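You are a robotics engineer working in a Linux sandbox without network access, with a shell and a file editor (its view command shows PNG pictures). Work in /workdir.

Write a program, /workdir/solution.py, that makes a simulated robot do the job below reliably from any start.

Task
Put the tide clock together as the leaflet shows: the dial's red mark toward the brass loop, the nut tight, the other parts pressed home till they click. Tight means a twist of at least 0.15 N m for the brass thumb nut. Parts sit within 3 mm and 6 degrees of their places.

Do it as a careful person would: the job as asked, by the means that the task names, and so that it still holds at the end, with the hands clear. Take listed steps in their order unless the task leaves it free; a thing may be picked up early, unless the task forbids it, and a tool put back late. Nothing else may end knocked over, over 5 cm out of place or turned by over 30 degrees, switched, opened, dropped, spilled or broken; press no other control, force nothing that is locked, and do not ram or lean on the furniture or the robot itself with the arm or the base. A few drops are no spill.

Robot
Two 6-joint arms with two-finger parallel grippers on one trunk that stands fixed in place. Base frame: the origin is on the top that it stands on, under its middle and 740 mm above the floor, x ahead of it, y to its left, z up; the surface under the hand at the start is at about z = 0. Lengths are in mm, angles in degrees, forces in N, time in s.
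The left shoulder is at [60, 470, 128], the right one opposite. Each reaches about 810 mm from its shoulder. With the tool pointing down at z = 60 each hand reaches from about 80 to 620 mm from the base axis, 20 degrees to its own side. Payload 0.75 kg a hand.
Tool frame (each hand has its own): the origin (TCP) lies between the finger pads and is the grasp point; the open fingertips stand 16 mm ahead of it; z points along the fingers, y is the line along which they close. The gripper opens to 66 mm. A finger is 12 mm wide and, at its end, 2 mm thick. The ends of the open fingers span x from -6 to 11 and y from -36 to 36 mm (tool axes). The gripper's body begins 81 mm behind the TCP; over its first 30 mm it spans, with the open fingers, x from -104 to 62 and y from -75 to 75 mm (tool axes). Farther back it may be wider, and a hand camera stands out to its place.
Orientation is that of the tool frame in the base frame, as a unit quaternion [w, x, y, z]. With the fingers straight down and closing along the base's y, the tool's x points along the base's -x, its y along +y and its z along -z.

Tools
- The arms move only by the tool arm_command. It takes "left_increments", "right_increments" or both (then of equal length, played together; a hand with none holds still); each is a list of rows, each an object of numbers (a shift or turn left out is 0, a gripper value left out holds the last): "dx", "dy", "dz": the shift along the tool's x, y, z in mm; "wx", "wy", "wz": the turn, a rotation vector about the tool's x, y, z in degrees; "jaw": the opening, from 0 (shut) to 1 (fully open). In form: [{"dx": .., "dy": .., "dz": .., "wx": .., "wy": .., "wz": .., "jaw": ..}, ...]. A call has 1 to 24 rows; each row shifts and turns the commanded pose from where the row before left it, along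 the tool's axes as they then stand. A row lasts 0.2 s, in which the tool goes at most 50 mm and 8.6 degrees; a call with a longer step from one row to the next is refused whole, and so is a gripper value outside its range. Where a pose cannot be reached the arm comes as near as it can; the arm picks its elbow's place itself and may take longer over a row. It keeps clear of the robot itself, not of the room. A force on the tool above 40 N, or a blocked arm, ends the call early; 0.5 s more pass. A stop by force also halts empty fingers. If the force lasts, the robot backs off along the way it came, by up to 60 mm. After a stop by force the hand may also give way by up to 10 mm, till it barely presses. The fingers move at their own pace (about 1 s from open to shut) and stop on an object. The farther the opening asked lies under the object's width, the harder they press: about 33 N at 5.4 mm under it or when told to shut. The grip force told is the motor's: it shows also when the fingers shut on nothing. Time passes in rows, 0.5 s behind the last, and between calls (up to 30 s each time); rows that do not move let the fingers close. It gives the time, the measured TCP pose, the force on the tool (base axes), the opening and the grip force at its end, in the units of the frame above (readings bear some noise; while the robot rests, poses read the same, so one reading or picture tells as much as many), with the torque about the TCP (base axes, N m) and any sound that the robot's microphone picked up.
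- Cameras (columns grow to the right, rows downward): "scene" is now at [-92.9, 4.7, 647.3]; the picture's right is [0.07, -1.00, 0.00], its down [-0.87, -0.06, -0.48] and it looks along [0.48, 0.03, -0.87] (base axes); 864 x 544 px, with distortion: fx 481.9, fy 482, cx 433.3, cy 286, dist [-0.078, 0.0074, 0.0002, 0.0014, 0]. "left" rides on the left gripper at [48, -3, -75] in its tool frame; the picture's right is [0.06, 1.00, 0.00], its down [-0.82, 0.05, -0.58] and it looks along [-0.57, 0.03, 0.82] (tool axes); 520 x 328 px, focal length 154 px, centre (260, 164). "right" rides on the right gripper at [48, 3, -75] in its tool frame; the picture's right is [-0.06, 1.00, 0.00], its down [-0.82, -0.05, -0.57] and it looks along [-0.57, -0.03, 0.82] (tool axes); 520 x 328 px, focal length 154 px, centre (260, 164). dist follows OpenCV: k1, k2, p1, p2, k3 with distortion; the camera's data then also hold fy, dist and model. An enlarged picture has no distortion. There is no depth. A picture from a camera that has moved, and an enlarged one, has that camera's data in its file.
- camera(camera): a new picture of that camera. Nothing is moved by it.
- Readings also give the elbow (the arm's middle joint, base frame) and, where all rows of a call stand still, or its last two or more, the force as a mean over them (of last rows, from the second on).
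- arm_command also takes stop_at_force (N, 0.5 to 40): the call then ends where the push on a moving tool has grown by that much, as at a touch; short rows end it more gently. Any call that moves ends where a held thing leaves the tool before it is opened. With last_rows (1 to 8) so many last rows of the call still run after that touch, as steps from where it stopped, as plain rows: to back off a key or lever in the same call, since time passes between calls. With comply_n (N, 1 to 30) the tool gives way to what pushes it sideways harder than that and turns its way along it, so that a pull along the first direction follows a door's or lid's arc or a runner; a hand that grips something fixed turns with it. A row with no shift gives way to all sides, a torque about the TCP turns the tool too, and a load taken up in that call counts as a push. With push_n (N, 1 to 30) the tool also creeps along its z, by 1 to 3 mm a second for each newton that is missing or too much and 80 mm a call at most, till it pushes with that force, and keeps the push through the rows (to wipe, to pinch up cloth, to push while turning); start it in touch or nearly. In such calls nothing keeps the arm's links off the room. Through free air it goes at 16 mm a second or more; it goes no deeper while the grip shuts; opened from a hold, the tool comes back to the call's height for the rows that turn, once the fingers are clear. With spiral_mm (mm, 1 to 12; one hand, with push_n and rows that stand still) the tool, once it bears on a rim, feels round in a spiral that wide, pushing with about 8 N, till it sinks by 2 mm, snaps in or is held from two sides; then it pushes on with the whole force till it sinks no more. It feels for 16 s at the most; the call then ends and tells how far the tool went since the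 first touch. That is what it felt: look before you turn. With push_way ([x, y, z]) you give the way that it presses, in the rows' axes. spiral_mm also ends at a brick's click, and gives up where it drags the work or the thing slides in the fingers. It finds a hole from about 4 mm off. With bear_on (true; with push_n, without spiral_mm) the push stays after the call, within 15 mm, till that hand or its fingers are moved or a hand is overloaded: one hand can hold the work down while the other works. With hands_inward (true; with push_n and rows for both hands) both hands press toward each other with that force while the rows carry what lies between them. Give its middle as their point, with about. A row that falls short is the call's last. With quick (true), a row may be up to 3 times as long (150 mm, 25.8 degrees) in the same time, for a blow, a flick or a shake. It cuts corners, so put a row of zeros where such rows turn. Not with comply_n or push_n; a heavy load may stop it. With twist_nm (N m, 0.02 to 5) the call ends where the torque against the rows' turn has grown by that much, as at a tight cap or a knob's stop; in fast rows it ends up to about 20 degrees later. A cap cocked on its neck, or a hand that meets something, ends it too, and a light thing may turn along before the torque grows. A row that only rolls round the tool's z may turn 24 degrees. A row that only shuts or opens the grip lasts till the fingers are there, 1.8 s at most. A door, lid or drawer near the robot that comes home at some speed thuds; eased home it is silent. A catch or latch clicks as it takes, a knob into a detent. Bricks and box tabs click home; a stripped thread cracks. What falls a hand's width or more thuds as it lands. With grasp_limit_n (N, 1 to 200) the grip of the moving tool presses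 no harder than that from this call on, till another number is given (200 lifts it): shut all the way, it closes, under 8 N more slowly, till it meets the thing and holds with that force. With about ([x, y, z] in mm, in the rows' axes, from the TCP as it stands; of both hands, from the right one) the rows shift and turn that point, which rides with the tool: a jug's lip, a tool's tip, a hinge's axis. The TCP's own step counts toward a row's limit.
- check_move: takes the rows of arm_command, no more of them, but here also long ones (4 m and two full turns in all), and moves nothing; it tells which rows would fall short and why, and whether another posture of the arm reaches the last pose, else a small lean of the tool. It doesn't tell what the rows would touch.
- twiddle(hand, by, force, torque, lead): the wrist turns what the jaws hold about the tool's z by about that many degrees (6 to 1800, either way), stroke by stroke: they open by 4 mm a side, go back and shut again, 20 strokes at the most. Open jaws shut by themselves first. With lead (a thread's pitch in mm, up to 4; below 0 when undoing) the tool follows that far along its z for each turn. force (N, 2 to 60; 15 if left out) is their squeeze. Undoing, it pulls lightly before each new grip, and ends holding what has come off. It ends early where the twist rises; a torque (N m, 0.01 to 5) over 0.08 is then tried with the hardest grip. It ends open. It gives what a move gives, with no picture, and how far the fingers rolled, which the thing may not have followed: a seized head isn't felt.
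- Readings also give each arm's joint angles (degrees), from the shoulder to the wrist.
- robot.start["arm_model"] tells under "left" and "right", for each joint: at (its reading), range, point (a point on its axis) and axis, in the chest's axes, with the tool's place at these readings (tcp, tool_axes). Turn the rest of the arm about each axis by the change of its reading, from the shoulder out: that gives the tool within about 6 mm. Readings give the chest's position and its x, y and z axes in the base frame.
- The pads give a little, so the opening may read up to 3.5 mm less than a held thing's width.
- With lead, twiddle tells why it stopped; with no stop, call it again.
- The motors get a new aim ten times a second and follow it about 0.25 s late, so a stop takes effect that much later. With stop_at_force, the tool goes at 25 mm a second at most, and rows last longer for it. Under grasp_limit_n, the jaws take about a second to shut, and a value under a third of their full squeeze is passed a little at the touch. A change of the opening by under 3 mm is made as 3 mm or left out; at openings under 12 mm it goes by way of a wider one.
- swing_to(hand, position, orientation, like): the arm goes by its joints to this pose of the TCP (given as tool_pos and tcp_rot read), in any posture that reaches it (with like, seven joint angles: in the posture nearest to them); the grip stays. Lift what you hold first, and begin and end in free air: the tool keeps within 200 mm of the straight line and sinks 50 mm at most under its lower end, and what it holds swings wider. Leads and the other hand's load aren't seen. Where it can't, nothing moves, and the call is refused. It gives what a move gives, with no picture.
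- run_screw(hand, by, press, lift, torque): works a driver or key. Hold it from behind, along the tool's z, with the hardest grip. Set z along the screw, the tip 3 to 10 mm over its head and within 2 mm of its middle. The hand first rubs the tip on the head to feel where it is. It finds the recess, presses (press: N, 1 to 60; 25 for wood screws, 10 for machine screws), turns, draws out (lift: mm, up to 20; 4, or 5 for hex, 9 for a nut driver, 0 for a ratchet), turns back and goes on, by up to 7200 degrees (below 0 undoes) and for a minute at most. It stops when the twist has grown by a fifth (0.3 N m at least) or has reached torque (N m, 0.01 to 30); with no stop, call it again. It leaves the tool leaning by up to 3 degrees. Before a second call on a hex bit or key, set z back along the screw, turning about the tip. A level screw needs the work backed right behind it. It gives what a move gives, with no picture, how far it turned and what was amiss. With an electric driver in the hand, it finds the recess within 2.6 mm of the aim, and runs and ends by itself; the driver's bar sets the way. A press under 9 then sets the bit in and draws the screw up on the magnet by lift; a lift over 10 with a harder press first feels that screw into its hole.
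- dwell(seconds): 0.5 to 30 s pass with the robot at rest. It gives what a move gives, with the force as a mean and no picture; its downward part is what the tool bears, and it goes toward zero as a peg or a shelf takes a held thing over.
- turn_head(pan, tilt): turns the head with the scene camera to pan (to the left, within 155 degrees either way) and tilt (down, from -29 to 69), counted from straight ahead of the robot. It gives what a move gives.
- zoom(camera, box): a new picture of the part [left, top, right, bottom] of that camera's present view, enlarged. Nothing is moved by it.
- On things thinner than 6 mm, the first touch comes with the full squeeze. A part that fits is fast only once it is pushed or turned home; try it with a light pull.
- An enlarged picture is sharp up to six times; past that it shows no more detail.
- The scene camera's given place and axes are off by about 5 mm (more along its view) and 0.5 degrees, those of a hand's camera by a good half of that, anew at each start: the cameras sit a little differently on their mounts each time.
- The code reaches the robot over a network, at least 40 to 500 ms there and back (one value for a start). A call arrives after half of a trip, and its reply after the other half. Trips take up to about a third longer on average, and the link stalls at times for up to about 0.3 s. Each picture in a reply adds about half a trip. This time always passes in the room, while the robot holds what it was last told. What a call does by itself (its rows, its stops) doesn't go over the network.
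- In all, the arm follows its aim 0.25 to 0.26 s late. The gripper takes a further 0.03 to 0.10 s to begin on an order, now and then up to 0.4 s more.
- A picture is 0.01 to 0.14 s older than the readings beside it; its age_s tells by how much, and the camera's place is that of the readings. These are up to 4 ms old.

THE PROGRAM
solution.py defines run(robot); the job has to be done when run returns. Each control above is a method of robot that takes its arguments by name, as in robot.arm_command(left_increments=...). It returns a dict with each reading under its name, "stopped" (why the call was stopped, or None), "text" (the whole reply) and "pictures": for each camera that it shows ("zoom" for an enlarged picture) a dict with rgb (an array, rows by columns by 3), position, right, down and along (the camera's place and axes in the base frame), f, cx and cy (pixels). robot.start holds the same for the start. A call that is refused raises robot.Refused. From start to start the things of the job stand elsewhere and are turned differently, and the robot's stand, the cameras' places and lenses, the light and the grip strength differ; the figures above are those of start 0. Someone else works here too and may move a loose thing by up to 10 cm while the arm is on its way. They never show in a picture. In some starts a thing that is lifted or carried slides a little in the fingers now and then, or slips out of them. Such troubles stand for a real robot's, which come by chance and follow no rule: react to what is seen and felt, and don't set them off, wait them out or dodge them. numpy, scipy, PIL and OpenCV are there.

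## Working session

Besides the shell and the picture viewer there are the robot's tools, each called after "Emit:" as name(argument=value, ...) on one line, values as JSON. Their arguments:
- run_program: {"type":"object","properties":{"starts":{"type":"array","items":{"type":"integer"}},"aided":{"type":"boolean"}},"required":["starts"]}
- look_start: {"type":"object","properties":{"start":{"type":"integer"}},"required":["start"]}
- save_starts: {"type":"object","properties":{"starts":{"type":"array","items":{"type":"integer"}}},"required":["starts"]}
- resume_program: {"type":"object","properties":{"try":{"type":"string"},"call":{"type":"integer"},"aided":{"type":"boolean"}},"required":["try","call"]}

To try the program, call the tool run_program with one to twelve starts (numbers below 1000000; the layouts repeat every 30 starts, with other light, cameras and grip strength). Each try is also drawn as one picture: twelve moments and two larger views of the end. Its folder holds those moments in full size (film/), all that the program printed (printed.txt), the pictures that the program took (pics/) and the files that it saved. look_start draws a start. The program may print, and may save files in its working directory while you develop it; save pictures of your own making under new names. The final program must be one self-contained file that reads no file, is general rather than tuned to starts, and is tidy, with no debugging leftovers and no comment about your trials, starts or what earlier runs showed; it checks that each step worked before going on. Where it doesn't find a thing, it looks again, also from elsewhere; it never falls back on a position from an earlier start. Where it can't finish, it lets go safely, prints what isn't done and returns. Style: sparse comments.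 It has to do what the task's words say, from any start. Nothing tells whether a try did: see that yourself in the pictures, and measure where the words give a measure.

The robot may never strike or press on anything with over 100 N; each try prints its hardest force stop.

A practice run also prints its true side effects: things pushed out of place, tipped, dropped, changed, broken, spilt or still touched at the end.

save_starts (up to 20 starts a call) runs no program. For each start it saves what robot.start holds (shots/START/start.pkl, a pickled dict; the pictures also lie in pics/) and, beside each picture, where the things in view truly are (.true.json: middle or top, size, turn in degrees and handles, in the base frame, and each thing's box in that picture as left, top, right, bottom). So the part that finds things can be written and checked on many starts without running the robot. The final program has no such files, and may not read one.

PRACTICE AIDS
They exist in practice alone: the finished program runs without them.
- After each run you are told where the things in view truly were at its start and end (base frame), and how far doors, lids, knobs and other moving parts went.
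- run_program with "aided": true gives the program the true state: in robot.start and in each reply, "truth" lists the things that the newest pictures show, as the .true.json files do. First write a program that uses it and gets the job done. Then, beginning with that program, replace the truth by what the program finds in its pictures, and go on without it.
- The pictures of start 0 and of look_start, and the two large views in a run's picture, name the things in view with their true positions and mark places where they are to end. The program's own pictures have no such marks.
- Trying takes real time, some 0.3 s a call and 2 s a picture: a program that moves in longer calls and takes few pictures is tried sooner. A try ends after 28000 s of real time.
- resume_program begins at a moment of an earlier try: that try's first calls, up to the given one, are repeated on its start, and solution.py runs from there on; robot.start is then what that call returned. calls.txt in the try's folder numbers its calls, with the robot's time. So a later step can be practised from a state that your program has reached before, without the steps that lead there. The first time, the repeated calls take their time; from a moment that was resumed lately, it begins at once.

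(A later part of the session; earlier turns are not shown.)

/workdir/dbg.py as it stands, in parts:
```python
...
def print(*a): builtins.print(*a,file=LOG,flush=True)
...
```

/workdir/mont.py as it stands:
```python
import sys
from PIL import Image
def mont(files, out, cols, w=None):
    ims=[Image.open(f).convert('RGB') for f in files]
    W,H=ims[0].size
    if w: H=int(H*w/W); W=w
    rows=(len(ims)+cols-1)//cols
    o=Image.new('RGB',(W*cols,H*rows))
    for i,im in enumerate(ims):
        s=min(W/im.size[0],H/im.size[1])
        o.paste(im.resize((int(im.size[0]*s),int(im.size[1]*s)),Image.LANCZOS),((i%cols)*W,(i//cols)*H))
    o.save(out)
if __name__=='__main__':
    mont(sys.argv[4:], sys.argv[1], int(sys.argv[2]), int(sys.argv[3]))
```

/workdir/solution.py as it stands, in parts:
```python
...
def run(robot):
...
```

```bash
cd /workdir && md5sum solution.py old/final_v13.py && ls runs/059_start21 runs/059_start21/film && ls runs/059_start21/pics | tail -6 && python3 - <<'EOF'
import glob,subprocess
fs=[]
for k in range(20,30):
    L=sorted(glob.glob(f'runs/059_start{k}/pics/*zoom*.png'),key=lambda f:int(f.split('/')[-1].split('_')[0]))
    fs.append(L[-1])
print(fs)
subprocess.run(['python3','mont.py','v/a.png','4','460']+fs)
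EOF
```

```text
0f04ef9864dfd82e349ebd493a4fa436  solution.py
0f04ef9864dfd82e349ebd493a4fa436  old/final_v13.py
runs/059_start21:
calls.txt
film
film.png
pics
printed.txt
solution.py

runs/059_start21/film:
00_0s.png
01_29s.png
02_74s.png
03_98s.png
04_142s.png
05_197s.png
06_288s.png
07_378s.png
08_431s.png
09_482s.png
10_555s.png
11_615s.png
575_zoom.json
575_zoom.png
577_scene.json
577_scene.png
578_zoom.json
578_zoom.png
['runs/059_start20/pics/619_zoom.png', 'runs/059_start21/pics/578_zoom.png', 'runs/059_start22/pics/568_zoom.png', 'runs/059_start23/pics/669_zoom.png', 'runs/059_start24/pics/729_zoom.png', 'runs/059_start25/pics/612_zoom.png', 'runs/059_start26/pics/724_zoom.png', 'runs/059_start27/pics/614_zoom.png', 'runs/059_start28/pics/637_zoom.png', 'runs/059_start29/pics/731_zoom.png']
```

View /workdir/v/a.png

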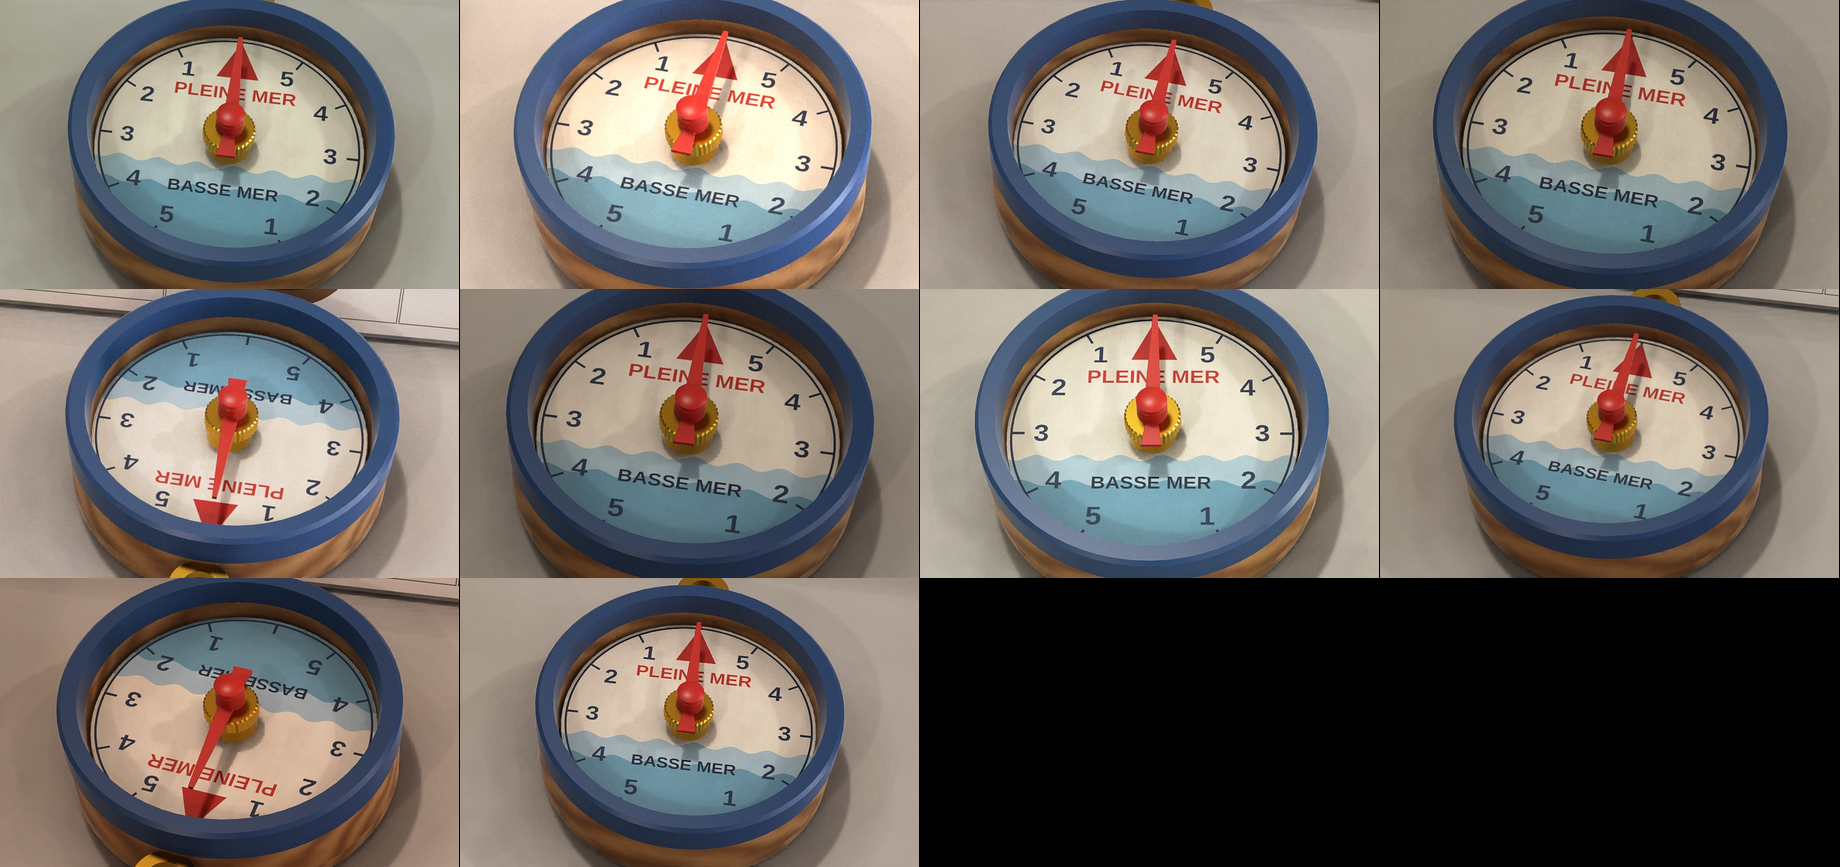

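View /workdir/runs/059_start21/film.png

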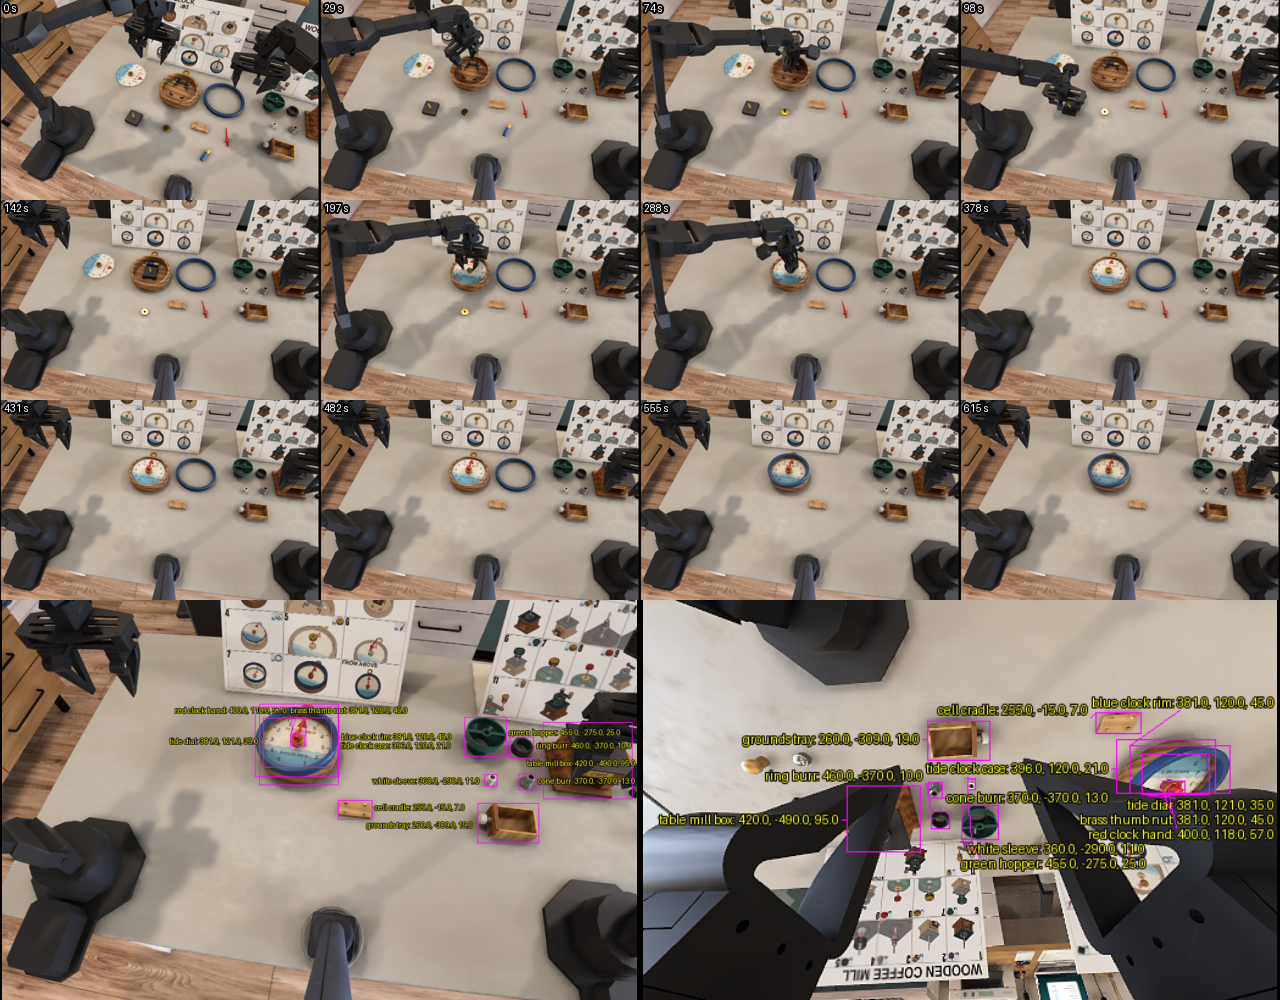

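```bash
cd /workdir && md5sum solution.py old/final_v13.py && wc -l solution.py && python3 -m py_compile solution.py && echo compiled && grep -nE "open\(|pickle|truth|imwrite|\.save\(" solution.py | head
```

```text
0f04ef9864dfd82e349ebd493a4fa436  solution.py
0f04ef9864dfd82e349ebd493a4fa436  old/final_v13.py
1939 solution.py
compiled
```

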